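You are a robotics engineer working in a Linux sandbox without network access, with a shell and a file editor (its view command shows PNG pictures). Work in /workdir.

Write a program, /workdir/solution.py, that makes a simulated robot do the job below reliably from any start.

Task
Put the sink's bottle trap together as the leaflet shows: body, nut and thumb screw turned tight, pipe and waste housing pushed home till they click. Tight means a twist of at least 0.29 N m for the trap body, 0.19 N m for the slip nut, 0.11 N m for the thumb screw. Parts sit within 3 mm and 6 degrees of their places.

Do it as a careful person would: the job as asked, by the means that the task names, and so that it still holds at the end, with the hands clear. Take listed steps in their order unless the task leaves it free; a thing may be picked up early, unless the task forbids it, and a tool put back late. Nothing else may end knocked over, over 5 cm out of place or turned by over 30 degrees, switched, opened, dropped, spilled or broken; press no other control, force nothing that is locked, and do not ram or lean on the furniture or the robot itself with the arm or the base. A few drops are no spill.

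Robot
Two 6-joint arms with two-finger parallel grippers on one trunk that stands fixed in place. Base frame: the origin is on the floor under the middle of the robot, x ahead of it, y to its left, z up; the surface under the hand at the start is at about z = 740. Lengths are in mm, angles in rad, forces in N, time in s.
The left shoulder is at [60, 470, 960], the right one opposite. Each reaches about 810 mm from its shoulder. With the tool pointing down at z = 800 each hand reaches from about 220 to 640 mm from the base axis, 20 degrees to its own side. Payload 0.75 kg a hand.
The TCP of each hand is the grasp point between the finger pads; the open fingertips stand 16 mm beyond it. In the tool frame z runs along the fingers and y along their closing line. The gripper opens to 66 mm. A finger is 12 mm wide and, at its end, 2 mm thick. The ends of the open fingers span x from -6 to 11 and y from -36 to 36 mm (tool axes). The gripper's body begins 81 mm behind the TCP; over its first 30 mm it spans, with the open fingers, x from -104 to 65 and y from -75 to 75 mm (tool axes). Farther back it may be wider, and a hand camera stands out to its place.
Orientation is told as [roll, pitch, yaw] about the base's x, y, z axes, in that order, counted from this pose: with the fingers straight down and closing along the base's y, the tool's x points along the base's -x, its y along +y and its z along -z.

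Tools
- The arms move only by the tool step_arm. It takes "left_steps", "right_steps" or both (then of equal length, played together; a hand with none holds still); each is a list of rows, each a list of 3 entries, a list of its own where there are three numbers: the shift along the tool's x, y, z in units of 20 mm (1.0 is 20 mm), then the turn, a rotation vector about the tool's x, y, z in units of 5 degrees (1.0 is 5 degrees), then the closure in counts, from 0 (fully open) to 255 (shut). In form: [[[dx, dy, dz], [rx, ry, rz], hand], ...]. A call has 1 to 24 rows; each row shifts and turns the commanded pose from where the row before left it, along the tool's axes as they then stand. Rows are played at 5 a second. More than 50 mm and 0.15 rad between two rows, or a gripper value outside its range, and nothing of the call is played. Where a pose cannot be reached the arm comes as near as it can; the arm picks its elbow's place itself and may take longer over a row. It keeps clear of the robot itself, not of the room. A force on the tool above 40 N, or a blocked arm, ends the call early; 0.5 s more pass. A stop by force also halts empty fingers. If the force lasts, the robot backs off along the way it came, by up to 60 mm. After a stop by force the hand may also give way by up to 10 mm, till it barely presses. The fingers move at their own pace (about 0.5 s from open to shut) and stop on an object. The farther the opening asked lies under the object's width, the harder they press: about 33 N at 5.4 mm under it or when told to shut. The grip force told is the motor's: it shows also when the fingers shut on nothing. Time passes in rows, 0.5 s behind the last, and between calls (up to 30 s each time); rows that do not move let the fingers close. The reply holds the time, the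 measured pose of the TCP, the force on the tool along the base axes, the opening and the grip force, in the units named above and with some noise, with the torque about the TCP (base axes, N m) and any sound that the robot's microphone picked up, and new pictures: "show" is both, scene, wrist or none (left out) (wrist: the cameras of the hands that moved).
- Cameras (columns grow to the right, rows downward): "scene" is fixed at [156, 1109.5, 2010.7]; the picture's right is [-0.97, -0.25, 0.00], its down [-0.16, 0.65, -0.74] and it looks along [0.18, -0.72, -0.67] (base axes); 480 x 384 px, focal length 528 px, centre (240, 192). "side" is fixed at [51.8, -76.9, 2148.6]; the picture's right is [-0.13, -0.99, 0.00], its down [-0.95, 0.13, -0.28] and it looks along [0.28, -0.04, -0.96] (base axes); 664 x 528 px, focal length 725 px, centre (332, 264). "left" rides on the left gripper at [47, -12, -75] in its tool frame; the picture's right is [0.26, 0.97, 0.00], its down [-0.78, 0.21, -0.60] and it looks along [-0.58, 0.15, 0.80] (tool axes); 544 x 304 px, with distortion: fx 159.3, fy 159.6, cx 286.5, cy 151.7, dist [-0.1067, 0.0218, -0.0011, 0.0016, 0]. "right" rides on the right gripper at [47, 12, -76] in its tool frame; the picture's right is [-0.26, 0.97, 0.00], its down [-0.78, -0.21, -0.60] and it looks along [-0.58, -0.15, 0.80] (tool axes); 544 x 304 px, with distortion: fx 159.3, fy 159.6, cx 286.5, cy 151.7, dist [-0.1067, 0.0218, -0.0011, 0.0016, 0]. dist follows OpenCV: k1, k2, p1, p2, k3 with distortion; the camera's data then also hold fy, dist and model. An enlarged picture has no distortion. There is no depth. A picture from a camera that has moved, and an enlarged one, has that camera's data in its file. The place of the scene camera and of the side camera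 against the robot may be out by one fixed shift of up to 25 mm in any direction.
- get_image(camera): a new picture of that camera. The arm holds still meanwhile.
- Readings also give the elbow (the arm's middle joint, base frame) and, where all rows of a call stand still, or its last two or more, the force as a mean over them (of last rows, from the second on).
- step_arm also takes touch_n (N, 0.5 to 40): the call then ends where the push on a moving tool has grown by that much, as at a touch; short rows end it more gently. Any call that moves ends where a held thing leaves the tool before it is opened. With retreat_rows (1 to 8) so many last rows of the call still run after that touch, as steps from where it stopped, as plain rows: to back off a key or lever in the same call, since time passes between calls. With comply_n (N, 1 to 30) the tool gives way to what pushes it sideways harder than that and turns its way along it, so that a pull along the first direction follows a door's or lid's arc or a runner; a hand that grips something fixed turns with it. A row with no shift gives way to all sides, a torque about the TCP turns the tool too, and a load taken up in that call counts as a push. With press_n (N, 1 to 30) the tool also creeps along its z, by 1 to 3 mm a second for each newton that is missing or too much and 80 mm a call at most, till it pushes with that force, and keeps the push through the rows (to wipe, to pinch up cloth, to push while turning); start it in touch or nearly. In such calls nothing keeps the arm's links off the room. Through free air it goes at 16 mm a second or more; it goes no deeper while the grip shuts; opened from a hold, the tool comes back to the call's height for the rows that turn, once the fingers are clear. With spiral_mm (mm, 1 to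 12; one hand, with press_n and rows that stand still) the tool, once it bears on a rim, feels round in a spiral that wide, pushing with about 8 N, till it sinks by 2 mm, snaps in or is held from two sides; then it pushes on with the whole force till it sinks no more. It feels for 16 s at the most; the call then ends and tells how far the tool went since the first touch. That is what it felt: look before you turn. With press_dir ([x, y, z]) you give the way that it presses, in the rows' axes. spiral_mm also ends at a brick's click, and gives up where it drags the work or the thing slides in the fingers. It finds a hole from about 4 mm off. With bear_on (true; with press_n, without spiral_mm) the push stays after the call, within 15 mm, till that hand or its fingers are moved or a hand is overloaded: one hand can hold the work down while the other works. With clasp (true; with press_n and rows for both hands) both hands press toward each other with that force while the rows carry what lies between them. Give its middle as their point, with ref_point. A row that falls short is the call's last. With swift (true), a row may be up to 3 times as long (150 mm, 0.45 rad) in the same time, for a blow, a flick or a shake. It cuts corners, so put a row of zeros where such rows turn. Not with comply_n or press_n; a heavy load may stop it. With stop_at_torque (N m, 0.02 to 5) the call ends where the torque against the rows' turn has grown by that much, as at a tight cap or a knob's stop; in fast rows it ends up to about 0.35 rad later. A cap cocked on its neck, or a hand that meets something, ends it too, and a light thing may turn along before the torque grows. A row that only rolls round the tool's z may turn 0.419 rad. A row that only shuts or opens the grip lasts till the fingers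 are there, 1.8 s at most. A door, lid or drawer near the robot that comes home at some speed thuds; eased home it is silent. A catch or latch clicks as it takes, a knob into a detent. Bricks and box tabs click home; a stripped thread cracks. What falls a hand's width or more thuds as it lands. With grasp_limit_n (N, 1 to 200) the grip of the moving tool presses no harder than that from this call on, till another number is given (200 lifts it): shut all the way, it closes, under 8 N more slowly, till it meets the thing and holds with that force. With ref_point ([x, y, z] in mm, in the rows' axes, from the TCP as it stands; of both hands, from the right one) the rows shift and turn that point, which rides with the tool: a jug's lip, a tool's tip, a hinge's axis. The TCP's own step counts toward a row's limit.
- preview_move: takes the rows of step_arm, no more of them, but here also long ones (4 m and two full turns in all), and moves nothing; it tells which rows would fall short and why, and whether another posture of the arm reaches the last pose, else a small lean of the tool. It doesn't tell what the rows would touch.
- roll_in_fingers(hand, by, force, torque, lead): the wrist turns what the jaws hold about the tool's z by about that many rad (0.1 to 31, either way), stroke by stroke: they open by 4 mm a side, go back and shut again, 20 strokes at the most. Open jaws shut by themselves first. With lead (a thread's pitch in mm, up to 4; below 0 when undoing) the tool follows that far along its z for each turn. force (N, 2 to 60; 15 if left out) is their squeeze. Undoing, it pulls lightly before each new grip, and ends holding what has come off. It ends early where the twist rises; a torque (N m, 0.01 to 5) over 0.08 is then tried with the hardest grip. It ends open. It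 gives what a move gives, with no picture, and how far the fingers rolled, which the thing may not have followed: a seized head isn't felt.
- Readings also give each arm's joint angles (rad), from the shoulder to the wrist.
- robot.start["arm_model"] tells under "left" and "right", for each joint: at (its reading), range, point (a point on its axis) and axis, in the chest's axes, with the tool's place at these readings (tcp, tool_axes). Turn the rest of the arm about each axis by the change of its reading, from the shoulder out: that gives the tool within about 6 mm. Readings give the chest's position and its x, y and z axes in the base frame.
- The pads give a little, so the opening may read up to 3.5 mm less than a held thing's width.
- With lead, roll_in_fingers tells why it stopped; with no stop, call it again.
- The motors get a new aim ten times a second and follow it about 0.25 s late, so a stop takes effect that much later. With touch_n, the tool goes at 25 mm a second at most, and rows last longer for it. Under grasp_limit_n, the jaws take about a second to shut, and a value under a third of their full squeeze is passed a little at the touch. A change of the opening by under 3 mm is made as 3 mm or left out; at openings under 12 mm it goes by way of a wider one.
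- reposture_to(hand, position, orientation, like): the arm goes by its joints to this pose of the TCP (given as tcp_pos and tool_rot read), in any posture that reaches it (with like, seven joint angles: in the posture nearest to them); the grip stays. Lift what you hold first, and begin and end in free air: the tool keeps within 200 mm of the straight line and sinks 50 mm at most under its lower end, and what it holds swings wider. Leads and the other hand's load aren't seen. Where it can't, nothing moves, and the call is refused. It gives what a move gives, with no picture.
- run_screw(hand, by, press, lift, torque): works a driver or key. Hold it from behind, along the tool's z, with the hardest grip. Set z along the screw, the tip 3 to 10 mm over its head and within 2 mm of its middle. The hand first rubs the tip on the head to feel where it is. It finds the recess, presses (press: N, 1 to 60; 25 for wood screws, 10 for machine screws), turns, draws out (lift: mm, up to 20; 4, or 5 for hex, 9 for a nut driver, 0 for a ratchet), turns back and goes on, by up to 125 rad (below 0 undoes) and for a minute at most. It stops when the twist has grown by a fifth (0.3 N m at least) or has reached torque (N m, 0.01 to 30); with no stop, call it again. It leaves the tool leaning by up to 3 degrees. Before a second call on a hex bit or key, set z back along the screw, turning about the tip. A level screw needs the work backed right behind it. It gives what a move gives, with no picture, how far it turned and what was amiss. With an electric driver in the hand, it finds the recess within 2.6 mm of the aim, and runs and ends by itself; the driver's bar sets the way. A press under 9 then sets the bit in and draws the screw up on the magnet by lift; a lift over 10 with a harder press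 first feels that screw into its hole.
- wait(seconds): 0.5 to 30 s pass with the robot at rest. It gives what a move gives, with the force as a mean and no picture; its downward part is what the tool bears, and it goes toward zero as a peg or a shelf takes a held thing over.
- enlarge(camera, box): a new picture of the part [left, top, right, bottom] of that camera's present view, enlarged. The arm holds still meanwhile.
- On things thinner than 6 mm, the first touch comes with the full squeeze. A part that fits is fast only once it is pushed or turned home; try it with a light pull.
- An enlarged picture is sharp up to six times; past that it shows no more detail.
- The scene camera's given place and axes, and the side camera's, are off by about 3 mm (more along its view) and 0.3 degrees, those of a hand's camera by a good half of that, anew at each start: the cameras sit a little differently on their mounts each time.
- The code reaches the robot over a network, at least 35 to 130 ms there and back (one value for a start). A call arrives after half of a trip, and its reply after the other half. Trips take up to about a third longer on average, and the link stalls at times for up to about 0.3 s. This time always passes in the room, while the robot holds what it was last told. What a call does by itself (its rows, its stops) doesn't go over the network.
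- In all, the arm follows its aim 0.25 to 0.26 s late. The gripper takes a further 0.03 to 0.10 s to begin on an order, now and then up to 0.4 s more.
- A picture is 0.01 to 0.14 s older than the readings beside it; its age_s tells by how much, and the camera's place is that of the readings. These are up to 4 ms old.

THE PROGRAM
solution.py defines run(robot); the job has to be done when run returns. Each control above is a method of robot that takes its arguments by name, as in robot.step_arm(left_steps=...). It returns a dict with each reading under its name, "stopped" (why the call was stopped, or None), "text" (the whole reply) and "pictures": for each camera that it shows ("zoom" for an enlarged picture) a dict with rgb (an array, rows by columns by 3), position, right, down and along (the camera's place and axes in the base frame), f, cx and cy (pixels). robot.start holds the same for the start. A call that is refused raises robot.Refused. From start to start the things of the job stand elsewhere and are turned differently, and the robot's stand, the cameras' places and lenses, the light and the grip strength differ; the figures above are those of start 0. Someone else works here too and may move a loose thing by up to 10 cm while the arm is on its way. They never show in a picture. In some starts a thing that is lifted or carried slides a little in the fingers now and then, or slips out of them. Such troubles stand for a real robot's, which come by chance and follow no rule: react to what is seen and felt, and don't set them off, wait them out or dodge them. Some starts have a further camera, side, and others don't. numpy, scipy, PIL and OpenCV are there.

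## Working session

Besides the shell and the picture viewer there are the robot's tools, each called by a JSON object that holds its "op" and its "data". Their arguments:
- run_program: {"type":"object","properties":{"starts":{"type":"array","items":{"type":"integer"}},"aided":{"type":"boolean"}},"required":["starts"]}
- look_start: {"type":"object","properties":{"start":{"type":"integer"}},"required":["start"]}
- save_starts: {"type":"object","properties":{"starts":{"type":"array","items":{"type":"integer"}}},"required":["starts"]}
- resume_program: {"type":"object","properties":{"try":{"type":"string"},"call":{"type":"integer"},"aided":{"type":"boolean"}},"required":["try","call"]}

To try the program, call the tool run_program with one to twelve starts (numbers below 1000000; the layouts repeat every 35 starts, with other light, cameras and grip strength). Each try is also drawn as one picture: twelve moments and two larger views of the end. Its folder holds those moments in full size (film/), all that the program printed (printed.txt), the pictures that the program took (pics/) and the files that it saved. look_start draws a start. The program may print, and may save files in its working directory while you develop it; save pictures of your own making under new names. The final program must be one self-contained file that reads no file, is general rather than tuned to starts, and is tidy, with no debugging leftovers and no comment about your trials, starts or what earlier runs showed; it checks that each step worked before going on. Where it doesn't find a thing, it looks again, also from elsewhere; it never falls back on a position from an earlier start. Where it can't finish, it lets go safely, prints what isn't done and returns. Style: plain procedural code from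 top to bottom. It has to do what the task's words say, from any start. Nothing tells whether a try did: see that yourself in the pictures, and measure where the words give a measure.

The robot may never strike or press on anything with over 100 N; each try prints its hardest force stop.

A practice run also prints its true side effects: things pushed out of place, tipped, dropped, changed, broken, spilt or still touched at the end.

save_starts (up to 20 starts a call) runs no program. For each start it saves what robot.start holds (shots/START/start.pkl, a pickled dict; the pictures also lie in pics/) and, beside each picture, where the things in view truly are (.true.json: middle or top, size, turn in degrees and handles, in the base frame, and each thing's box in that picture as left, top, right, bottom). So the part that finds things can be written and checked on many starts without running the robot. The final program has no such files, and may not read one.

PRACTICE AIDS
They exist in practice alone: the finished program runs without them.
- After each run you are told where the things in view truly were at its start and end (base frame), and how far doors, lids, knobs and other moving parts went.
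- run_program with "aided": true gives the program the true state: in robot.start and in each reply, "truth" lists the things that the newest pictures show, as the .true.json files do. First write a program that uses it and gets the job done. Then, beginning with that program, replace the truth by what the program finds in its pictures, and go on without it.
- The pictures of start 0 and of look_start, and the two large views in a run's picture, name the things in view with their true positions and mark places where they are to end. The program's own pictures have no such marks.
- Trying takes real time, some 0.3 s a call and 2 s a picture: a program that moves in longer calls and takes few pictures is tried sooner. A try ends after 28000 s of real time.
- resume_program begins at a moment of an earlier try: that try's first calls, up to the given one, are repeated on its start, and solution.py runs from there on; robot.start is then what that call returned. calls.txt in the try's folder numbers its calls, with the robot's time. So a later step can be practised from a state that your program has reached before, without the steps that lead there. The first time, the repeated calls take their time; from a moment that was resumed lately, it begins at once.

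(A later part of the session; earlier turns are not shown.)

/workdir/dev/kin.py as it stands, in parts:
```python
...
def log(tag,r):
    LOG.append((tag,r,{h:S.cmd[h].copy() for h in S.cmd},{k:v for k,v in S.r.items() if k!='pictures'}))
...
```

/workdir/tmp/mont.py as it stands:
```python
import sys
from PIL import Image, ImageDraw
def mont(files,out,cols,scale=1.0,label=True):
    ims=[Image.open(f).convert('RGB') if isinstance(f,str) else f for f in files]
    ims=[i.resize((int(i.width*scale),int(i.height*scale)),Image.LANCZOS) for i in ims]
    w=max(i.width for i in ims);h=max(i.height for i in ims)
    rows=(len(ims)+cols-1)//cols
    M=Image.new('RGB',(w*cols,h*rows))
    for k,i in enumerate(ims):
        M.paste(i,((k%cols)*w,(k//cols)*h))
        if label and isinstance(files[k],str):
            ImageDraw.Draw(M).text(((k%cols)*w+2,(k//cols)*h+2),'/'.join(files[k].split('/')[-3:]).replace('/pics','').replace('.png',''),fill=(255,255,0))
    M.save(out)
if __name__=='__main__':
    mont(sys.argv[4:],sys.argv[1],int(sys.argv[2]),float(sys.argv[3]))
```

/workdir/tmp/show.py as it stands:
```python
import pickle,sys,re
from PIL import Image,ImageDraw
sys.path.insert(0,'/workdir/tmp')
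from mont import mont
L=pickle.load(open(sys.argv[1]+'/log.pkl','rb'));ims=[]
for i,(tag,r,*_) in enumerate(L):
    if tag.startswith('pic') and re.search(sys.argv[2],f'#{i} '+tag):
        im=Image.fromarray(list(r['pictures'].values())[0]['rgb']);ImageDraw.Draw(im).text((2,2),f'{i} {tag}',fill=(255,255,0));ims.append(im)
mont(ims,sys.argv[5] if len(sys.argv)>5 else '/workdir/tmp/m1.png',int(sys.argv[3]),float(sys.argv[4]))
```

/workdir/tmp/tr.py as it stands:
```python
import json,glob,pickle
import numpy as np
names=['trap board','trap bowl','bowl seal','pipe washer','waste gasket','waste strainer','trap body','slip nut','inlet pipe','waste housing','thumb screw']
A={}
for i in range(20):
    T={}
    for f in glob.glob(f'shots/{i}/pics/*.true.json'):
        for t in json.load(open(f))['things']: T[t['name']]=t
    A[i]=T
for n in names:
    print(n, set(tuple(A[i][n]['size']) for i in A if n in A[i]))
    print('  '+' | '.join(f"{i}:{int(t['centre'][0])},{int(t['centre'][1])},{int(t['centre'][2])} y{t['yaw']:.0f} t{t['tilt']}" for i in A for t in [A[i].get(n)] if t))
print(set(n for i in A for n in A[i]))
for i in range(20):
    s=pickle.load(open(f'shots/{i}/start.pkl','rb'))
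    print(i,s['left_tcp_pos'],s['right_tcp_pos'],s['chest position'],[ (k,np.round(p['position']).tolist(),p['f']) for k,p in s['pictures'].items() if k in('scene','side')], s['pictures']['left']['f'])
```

```bash
cd /workdir && python tmp/tr.py | head -80; cat shots/0/pics/*scene*.true.json | head -c 2500
```

```text
trap board {(760.0, 340.0, 28.0)}
  0:456,-146,754 y-90 t0 | 1:405,-17,754 y-90 t0 | 2:461,-62,754 y-90 t0 | 3:450,-71,754 y-89 t0 | 4:442,-101,754 y-91 t0 | 5:452,-62,754 y-89 t0 | 6:399,-31,754 y-92 t0 | 7:452,-16,754 y-91 t0 | 8:444,34,754 y-90 t0 | 9:445,14,754 y-91 t0 | 10:498,80,754 y-90 t0 | 11:443,-99,754 y-89 t0 | 12:499,-160,754 y-89 t0 | 13:443,-85,754 y-90 t0 | 14:451,28,754 y-89 t0 | 15:503,-10,754 y-88 t0 | 16:467,17,754 y-89 t0 | 17:389,-118,754 y-91 t0 | 18:507,-135,754 y-90 t0 | 19:447,50,754 y-91 t0
trap bowl {(58.0, 58.0, 43.0)}
  0:441,-137,773 y-108 t0 | 1:395,-11,773 y-101 t0 | 2:432,-35,773 y178 t0 | 3:387,-116,773 y67 t0 | 4:388,-85,773 y127 t0 | 5:432,-97,773 y31 t0 | 6:345,-65,773 y137 t0 | 7:405,-5,773 y68 t0 | 8:434,-14,773 y-167 t0 | 9:404,60,773 y-103 t0 | 10:440,90,773 y165 t0 | 11:406,-98,773 y-54 t0 | 12:436,-169,773 y-139 t0 | 13:407,-100,773 y28 t0 | 14:436,74,773 y145 t0 | 15:507,5,773 y63 t0 | 16:449,37,773 y116 t0 | 17:390,-91,773 y112 t0 | 18:505,-96,773 y-54 t0 | 19:497,88,773 y-102 t0
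bowl seal {(57.0, 57.0, 3.0)}
  0:396,-16,763 y-90 t0 | 1:346,114,763 y-90 t0 | 2:401,68,763 y-90 t0 | 3:388,59,763 y-89 t0 | 4:383,30,763 y-91 t0 | 5:390,67,763 y-89 t0 | 6:343,101,763 y-92 t0 | 7:395,115,763 y-91 t0 | 8:385,164,763 y-90 t0 | 9:387,145,763 y-91 t0 | 10:438,210,763 y-90 t0 | 11:381,30,763 y-89 t0 | 12:436,-31,763 y-89 t0 | 13:382,45,763 y-90 t0 | 14:389,157,763 y-89 t0 | 15:438,118,763 y-88 t0 | 16:404,146,763 y-89 t0 | 17:331,13,763 y-91 t0 | 18:448,-4,763 y-90 t0 | 19:390,181,763 y-91 t0
pipe washer {(41.0, 41.0, 6.0)}
  0:396,74,765 y-90 t0 | 1:346,204,765 y-90 t0 | 2:402,158,765 y-90 t0 | 3:387,149,765 y-89 t0 | 4:384,120,765 y-91 t0 | 5:388,157,765 y-89 t0 | 6:346,191,765 y-92 t0 | 7:396,205,765 y-91 t0 | 8:385,254,765 y-90 t0 | 9:388,235,765 y-91 t0 | 10:438,300,765 y-90 t0 | 11:379,120,765 y-89 t0 | 12:433,59,765 y-89 t0 | 13:382,135,765 y-90 t0 | 14:387,247,765 y-89 t0 | 15:435,208,765 y-88 t0 | 16:403,236,765 y-89 t0 | 17:332,103,765 y-91 t0 | 18:449,86,765 y-90 t0 | 19:392,271,765 y-91 t0
waste gasket {(57.0, 57.0, 4.0)}
  0:397,-276,764 y-90 t0 | 1:345,-146,764 y-90 t0 | 2:400,-192,764 y-90 t0 | 3:391,-201,764 y-89 t0 | 4:381,-230,764 y-91 t0 | 5:394,-193,764 y-89 t0 | 6:335,-159,764 y-92 t0 | 7:390,-145,764 y-91 t0 | 8:384,-96,764 y-90 t0 | 9:383,-115,764 y-91 t0 | 10:438,-50,764 y-90 t0 | 11:386,-230,764 y-89 t0 | 12:442,-291,764 y-89 t0 | 13:383,-215,764 y-90 t0 | 14:393,-103,764 y-89 t0 | 15:448,-142,764 y-88 t0 | 16:410,-114,764 y-89 t0 | 17:328,-247,764 y-91 t0 | 18:447,-264,764 y-90 t0 | 19:384,-79,764 y-91 t0
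waste strainer {(58.0, 58.0, 12.0)}
  0:350,-445,758 y-138 t0 | 1:298,-262,758 y-43 t0 | 2:406,-438,758 y-145 t0 | 3:430,-298,758 y47 t0 | 4:391,-487,755 y168 t39 | 5:498,-315,758 y6 t0 | 6:292,-256,758 y79 t0 | 7:388,-425,746 y-2 t0 | 8:518,-277,758 y25 t0 | 9:305,-215,758 y-53 t0 | 10:347,-169,758 y175 t0 | 11:512,-476,758 y137 t0 | 12:407,-398,758 y-33 t0 | 13:564,-320,758 y-15 t0 | 14:530,-307,758 y-57 t0 | 15:585,-324,758 y-8 t0 | 16:540,-288,758 y-101 t0 | 17:297,-376,758 y38 t0 | 18:378,-382,758 y-154 t0 | 19:351,-209,758 y-81 t0
trap body {(80.0, 57.0, 78.0)}
  0:540,-26,777 y26 t91 | 1:476,81,777 y-164 t91 | 2:520,-118,777 y-107 t91 | 3:570,139,777 y88 t91 | 4:522,-4,777 y-162 t91 | 5:544,114,777 y-104 t91 | 6:538,194,777 y78 t91 | 7:568,114,777 y-161 t91 | 8:558,146,777 y110 t91 | 9:571,198,777 y-66 t91 | 10:625,280,777 y-136 t91 | 11:542,94,777 y70 t91 | 12:637,-23,777 y57 t91 | 13:585,-4,777 y-50 t91 | 14:541,152,777 y120 t91 | 15:633,128,777 y169 t91 | 16:541,12,777 y110 t91 | 17:480,104,777 y69 t91 | 18:632,-5,777 y46 t91 | 19:567,189,777 y-8 t91
slip nut {(55.0, 55.0, 19.0)}
  0:563,165,761 y123 t0 | 1:525,258,761 y-66 t0 | 2:588,216,761 y115 t0 | 3:393,226,761 y133 t0 | 4:421,197,761 y7 t0 | 5:428,293,761 y155 t0 | 6:424,336,761 y-145 t0 | 7:550,334,761 y143 t0 | 8:392,343,761 y-164 t0 | 9:453,276,761 y-175 t0 | 10:512,313,761 y95 t0 | 11:451,233,761 y110 t0 | 12:482,206,761 y128 t0 | 13:447,261,761 y117 t0 | 14:516,298,761 y-53 t0 | 15:452,306,761 y79 t0 | 16:468,326,761 y43 t0 | 17:446,242,761 y-94 t0 | 18:448,177,761 y-51 t0 | 19:307,287,761 y-80 t0
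inlet pipe {(38.0, 38.0, 85.0)}
  0:547,-156,770 y149 t87 | 1:490,-58,770 y-14 t87 | 2:609,-261,769 y-84 t86 | 3:560,-54,770 y28 t87 | 4:527,-155,770 y135 t87 | 5:607,-169,768 y100 t90 | 6:457,-31,770 y-123 t87 | 7:572,-74,770 y126 t87 | 8:581,-93,770 y97 t87 | 9:579,-92,770 y13 t87 | 10:659,133,768 y92 t90 | 11:595,-273,769 y-81 t86 | 12:601,-192,770 y154 t87 | 13:601,-225,770 y-2 t87 | 14:528,-18,770 y106 t87 | 15:644,-23,770 y51 t87 | 16:628,118,768 y-96 t84 | 17:474,-206,770 y-156 t87 | 18:582,-128,770 y-105 t87 | 19:591,-15,770 y-11 t87
waste housing {(57.0, 57.0, 39.0)}
  0:552,-381,771 y104 t0 | 1:522,-251,771 y-111 t0 | 2:352,-348,771 y-160 t0 | 3:336,-372,771 y-4 t0 | 4:545,-349,771 y-13 t0 | 5:345,-380,771 y-132 t0 | 6:441,-375,771 y-98 t0 | 7:537,-267,771 y-96 t0 | 8:334,-281,771 y172 t0 | 9:463,-226,771 y-19 t0 | 10:601,-185,771 y6 t0 | 11:570,-351,771 y81 t0 | 12:556,-420,771 y-162 t0 | 13:291,-317,771 y153 t0 | 14:501,-193,771 y48 t0 | 15:357,-272,771 y97 t0 | 16:629,-208,771 y-54 t0 | 17:445,-397,771 y91 t0 | 18:473,-356,771 y-161 t0 | 19:557,-241,771 y-94 t0
thumb screw {(24.0, 24.0, 37.0)}
  0:532,-473,764 y-20 t90 | 1:475,-366,764 y-90 t90 | 2:491,-402,764 y10 t90 | 3:574,-357,764 y-168 t90 | 4:460,-445,764 y166 t90 | 5:318,-284,764 y37 t90 | 6:346,-346,764 y177 t90 | 7:515,-341,764 y-128 t90 | 8:331,-204,764 y-61 t90 | 9:503,-311,764 y114 t90 | 10:410,-194,764 y-145 t90 | 11:393,-399,764 y99 t90 | 12:536,-506,764 y-162 t90 | 13:543,-393,764 y44 t90 | 14:329,-250,764 y21 t90 | 15:655,-243,764 y128 t90 | 16:453,-354,764 y99 t90 | 17:352,-474,764 y177 t90 | 18:509,-516,764 y-151 t90 | 19:489,-262,764 y159 t90
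{'waste gasket', 'slip nut', 'trap body', 'thumb screw', 'trap bowl', 'trap leaflet', 'trap board', 'pipe washer', 'waste housing', 'inlet pipe', 'bowl seal', 'waste strainer'}
0 [349.5, 43.6, 971.2] [408.1, -387.8, 1085.6] [-0.1, -0.0, 960.0] [('scene', [156.0, 1110.0, 2011.0], 527.5), ('side', [52.0, -77.0, 2149.0], 725.3)] 159.3
1 [317.2, 157.7, 1059.1] [307.0, -175.3, 1092.4] [-0.0, -0.1, 960.0] [('scene', [122.0, 795.0, 1378.0], 527.5), ('side', [64.0, -236.0, 1786.0], 485.7)] 159.3
2 [285.9, 43.9, 1039.6] [335.4, -249.8, 1091.0] [0.1, -0.2, 960.2] [('scene', [911.0, 296.0, 1561.0], 371.8), ('side', [212.0, 50.0, 1772.0], 538.4)] 159.3
3 [342.8, 83.1, 993.1] [350.4, -228.6, 1051.6] [0.2, 0.1, 960.0] [('scene', [888.0, 728.0, 1804.0], 527.5), ('side', [161.0, 965.0, 1608.0], 725.3)] 159.3
4 [346.2, 68.3, 971.5] [397.2, -334.9, 1030.7] [-0.0, -0.2, 959.9] [('scene', [803.0, 447.0, 1467.0], 375.5), ('side', [-84.0, -156.0, 2079.0], 725.3)] 159.3
5 [345.3, 74.8, 1034.6] [384.6, -275.6, 1052.2] [-0.1, 0.1, 960.0] [('scene', [816.0, -984.0, 1605.0], 527.5), ('side', [88.0, -116.0, 2103.0], 725.3)] 159.3
6 [338.5, 100.3, 972.0] [441.8, -293.6, 1024.1] [-0.0, -0.0, 959.9] [('scene', [-496.0, 598.0, 2152.0], 527.5), ('side', [142.0, -64.0, 1767.0], 519.1)] 159.3
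7 [335.5, 109.1, 972.6] [267.7, -108.4, 1082.3] [0.0, -0.2, 959.9] [('scene', [660.0, 740.0, 1406.0], 380.2), ('side', [-96.0, 15.0, 2118.0], 725.3)] 159.3
8 [315.9, 160.3, 1049.4] [382.5, -165.4, 972.8] [0.0, -0.1, 960.1] [('scene', [255.0, 759.0, 1462.0], 453.1), ('side', [112.0, -90.0, 1765.0], 609.3)] 159.3
9 [349.7, 228.3, 1002.1] [335.8, -107.9, 972.3] [0.0, 0.2, 959.9] [('scene', [350.0, -544.0, 1636.0], 458.4), ('side', [710.0, -68.0, 1768.0], 620.7)] 159.3
10 [311.8, 167.3, 1042.2] [344.4, -72.7, 1003.8] [0.0, 0.1, 960.0] [('scene', [415.0, 900.0, 1473.0], 465.2), ('side', [756.0, 216.0, 1810.0], 476.8)] 159.3
11 [287.5, 32.1, 1053.3] [387.0, -352.7, 1030.2] [-0.1, -0.1, 960.0] [('scene', [897.0, 396.0, 1464.0], 413.7), ('side', [232.0, 68.0, 1764.0], 521.8)] 159.3
12 [351.5, 10.8, 970.3] [430.8, -401.9, 1081.9] [0.0, -0.1, 960.0] [('scene', [915.0, 324.0, 1613.0], 364.0), ('side', [263.0, -98.0, 1862.0], 636.8)] 159.3
13 [340.5, 93.7, 972.4] [304.0, -181.2, 1091.9] [-0.1, 0.1, 960.1] [('scene', [208.0, -749.0, 1439.0], 498.3), ('side', [642.0, 11.0, 1787.0], 564.2)] 159.3
14 [324.0, 140.8, 1032.5] [332.2, -118.6, 995.6] [-0.2, -0.1, 960.0] [('scene', [174.0, 703.0, 1525.0], 498.8), ('side', [-55.0, -99.0, 2112.0], 725.3)] 159.3
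15 [266.1, 115.2, 1064.7] [327.0, -131.9, 1033.0] [-0.1, -0.2, 960.0] [('scene', [358.0, -679.0, 1511.0], 449.5), ('side', [346.0, -12.0, 1820.0], 628.3)] 159.3
16 [366.2, 201.5, 1038.7] [333.0, -117.6, 1049.4] [0.0, -0.1, 960.0] [('scene', [-939.0, 1287.0, 2090.0], 527.5), ('side', [633.0, -176.0, 1813.0], 552.8)] 159.3
17 [345.9, 71.0, 971.9] [343.1, -282.1, 1038.5] [0.0, -0.1, 960.0] [('scene', [735.0, -1067.0, 1636.0], 527.5), ('side', [-196.0, 1432.0, 2330.0], 725.3)] 159.3
18 [280.4, 71.8, 1057.5] [409.7, -302.1, 1039.7] [-0.1, -0.0, 960.0] [('scene', [907.0, -437.0, 1649.0], 415.6), ('side', [174.0, -80.0, 2139.0], 725.3)] 159.3
19 [348.1, 232.1, 1069.5] [344.3, -72.0, 971.1] [0.1, 0.1, 960.1] [('scene', [274.0, 763.0, 1477.0], 418.6), ('side', [42.0, -68.0, 1775.0], 536.0)] 159.3
{"time_s": 0.0, "things": [{"name": "trap bowl", "centre": [441.0, -137.0, 773.0], "size": [58.0, 58.0, 43.0], "yaw": -108.0, "tilt": 0, "foot_top_z": [752.0, 795.0], "box": [240, 200, 256, 219]}, {"name": "bowl seal", "centre": [396.0, -16.0, 763.0], "size": [57.0, 57.0, 3.0], "yaw": -90.0, "tilt": 0, "foot_top_z": [762.0, 765.0], "box": [244, 233, 262, 247]}, {"name": "pipe washer", "centre": [396.0, 74.0, 765.0], "size": [41.0, 41.0, 6.0], "yaw": -90.0, "tilt": 0, "foot_top_z": [762.0, 768.0], "box": [240, 255, 254, 266]}, {"name": "waste gasket", "centre": [397.0, -276.0, 764.0], "size": [57.0, 57.0, 4.0], "yaw": -90.0, "tilt": 0, "foot_top_z": [762.0, 766.0]}, {"name": "waste strainer", "centre": [350.0, -445.0, 758.0], "size": [58.0, 58.0, 12.0], "yaw": -138.0, "tilt": 0, "foot_top_z": [752.0, 764.0]}, {"name": "trap body", "centre": [540.0, -26.0, 777.0], "size": [80.0, 57.0, 78.0], "yaw": 26.0, "tilt": 91, "foot_top_z": [741.0, 814.0], "box": [197, 212, 225, 241]}, {"name": "slip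 nut", "centre": [563.0, 165.0, 761.0], "size": [55.0, 55.0, 19.0], "yaw": 123.0, "tilt": 0, "foot_top_z": [752.0, 771.0], "box": [176, 265, 195, 283]}, {"name": "inlet pipe", "centre": [547.0, -156.0, 770.0], "size": [38.0, 38.0, 85.0], "yaw": 149.0, "tilt": 87, "foot_top_z": [743.0, 797.0], "box": [207, 192, 232, 210]}, {"name": "waste housing", "centre": [552.0, -381.0, 771.0], "size": [57.0, 57.0, 39.0], "yaw": 104.0, "tilt": 0, "foot_top_z": [752.0, 791.0], "box": [227, 152, 242, 165]}, {"name": "thumb screw", "centre": [532.0, -473.0, 764.0], "size": [24.0, 24.0, 37.0], "yaw": -20.0, "tilt": 90, "foot_top_z": [750.0, 778.0], "box": [241, 146, 249, 154]}, {"name": "trap board", "centre": [456.0, -146.0, 754.0], "size": [760.0, 340.0, 28.0], "yaw": -90.0, "tilt": 0, "foot_top_z": [740.0, 768.0], "box": [158, 140, 311, 315]}]}
```

```bash
cd /workdir && rm -f tmp/m1.png && python tmp/mont.py tmp/m1.png 3 0.8 runs/002_start0/pics/00[1-9]_zoom.png; ls runs/003_start0/pics | grep png | wc -l
```

```text
16
```

View /workdir/tmp/m1.png

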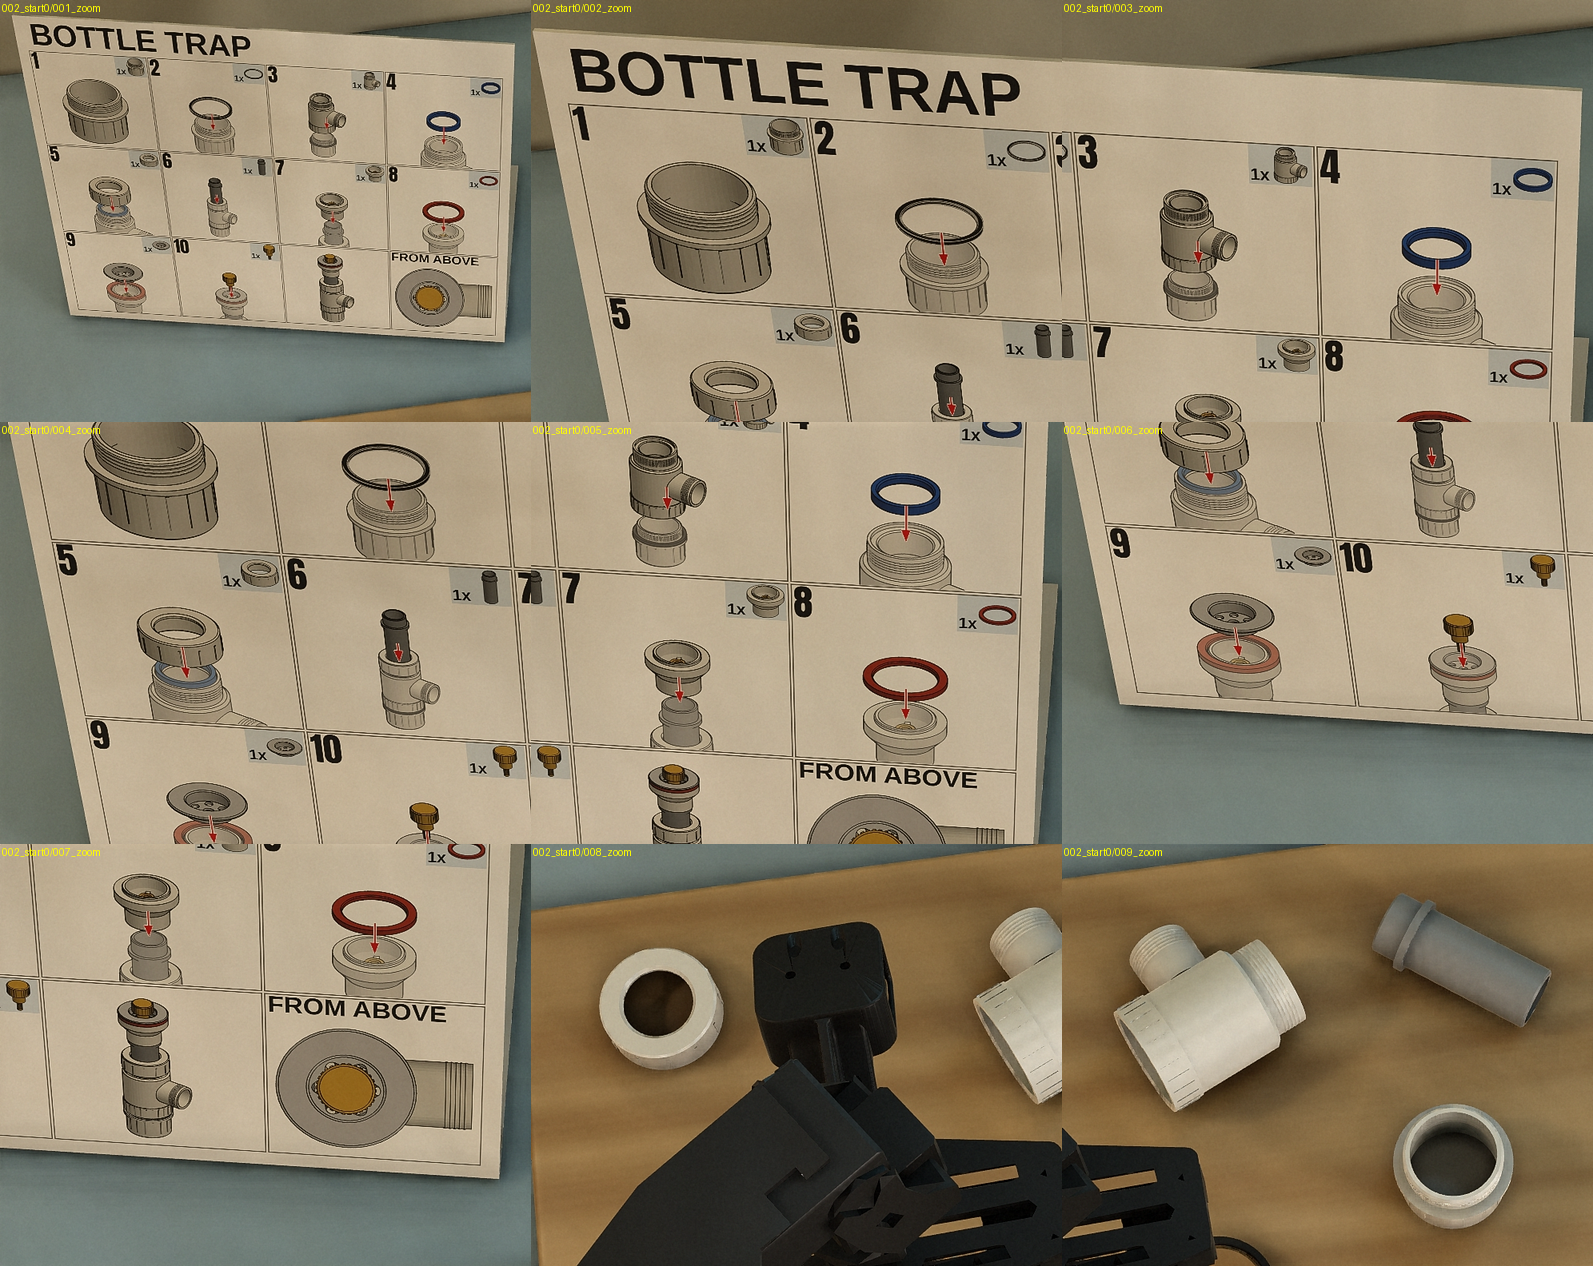

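```bash
cd /workdir && python - <<'E'
import json,glob
for i in range(20):
    T={}
    for f in glob.glob(f'shots/{i}/pics/*.true.json'):
        for t in json.load(open(f))['things']: T[t['name']]=t
    b=T['trap board']['centre'];l=T.get('trap leaflet')
    if l: print(i,b[:2],l['centre'],l['centre'][0]-b[0],l['size'],l['yaw'],l['tilt'],l['foot_top_z'])
import pickle
for r in ('003','005'):
    L=pickle.load(open(f'runs/{r}_start0/log.pkl','rb'))
    print([(i,e[0]) for i,e in enumerate(L) if e[0].startswith('pic')])
E
rm -f tmp/m1.png; python tmp/mont.py tmp/m1.png 1 2 start0/pics/000_left.png shots/1/pics/000_right.png
```

```text
4 [442.0, -101.0] [766.0, 60.0, 873.0] 324.0 [420.0, 193.0, 265.0] -89.0 0 [740.0, 1005.0]
6 [399.0, -31.0] [746.0, 136.0, 873.0] 347.0 [420.0, 193.0, 265.0] -78.0 0 [740.0, 1005.0]
17 [389.0, -118.0] [762.0, 41.0, 873.0] 373.0 [420.0, 193.0, 265.0] -102.0 0 [740.0, 1005.0]
[(39, 'pic left '), (40, 'pic left '), (41, 'pic left '), (42, 'pic left '), (43, 'pic left '), (44, 'pic left '), (46, 'pic side '), (47, 'pic side '), (49, 'pic side '), (50, 'pic side '), (52, 'pic side '), (53, 'pic left ')]
[(4, 'pic right inlet pipe'), (6, 'pic right inlet pipe'), (8, 'pic right inlet pipe'), (10, 'pic right trap bowl'), (12, 'pic right trap bowl'), (14, 'pic right trap bowl'), (16, 'pic right trap bowl'), (18, 'pic right waste housing'), (20, 'pic right waste housing'), (22, 'pic right waste housing'), (24, 'pic right waste housing'), (26, 'pic right thumb screw'), (28, 'pic right thumb screw'), (30, 'pic right thumb screw'), (32, 'pic right thumb screw'), (34, 'pic right waste strainer'), (36, 'pic right waste strainer'), (38, 'pic right waste strainer'), (40, 'pic right waste strainer'), (42, 'pic right block'), (44, 'pic right block'), (46, 'pic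 right block'), (48, 'pic right block'), (52, 'pic left cal'), (54, 'pic left cal'), (56, 'pic left cal'), (58, 'pic left cal'), (60, 'pic left cal'), (62, 'pic left cal'), (64, 'pic left cal'), (66, 'pic left cal'), (68, 'pic left cal'), (70, 'pic left cal'), (72, 'pic left cal'), (74, 'pic left cal'), (76, 'pic left cal'), (78, 'pic left cal'), (80, 'pic left cal'), (82, 'pic left cal'), (84, 'pic left cal'), (86, 'pic left cal'), (88, 'pic left cal'), (90, 'pic left cal'), (92, 'pic left cal'), (94, 'pic left cal'), (96, 'pic left cal'), (98, 'pic left cal'), (100, 'pic left cal'), (102, 'pic left cal'), (104, 'pic left cal'), (106, 'pic left cal'), (108, 'pic left cal'), (110, 'pic left cal'), (114, 'pic right cal'), (116, 'pic right cal'), (118, 'pic right cal'), (120, 'pic right cal'), (122, 'pic right cal'), (124, 'pic right cal'), (126, 'pic right cal'), (128, 'pic right cal'), (130, 'pic right cal'), (132, 'pic right cal'), (134, 'pic right cal'), (136, 'pic right cal'), (138, 'pic right cal'), (140, 'pic right cal'), (142, 'pic right cal'), (144, 'pic right cal'), (146, 'pic right cal'), (148, 'pic right cal'), (150, 'pic right cal'), (152, 'pic right cal'), (154, 'pic right cal'), (156, 'pic right cal'), (158, 'pic right cal'), (160, 'pic right cal'), (162, 'pic right cal'), (164, 'pic right cal'), (166, 'pic right cal'), (168, 'pic right cal'), (170, 'pic right cal'), (172, 'pic right cal')]
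```

View /workdir/tmp/m1.png

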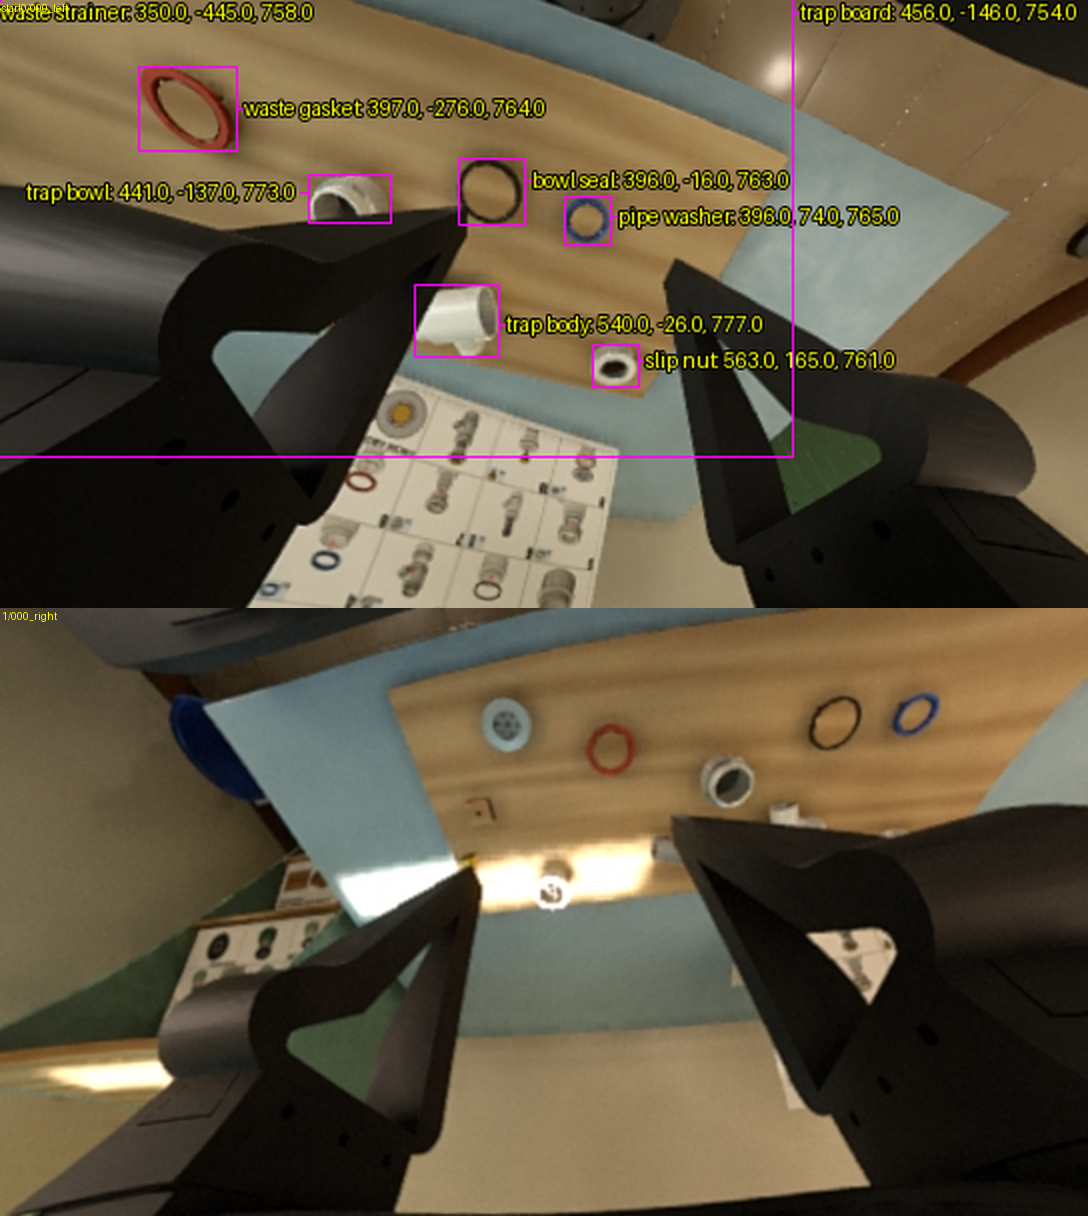

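```bash
cd /workdir && rm -f tmp/m1.png; python tmp/show.py runs/003_start0 '#(39|4[0-9]|5[0-3]) ' 3 0.9
```

```text
(no output)
```

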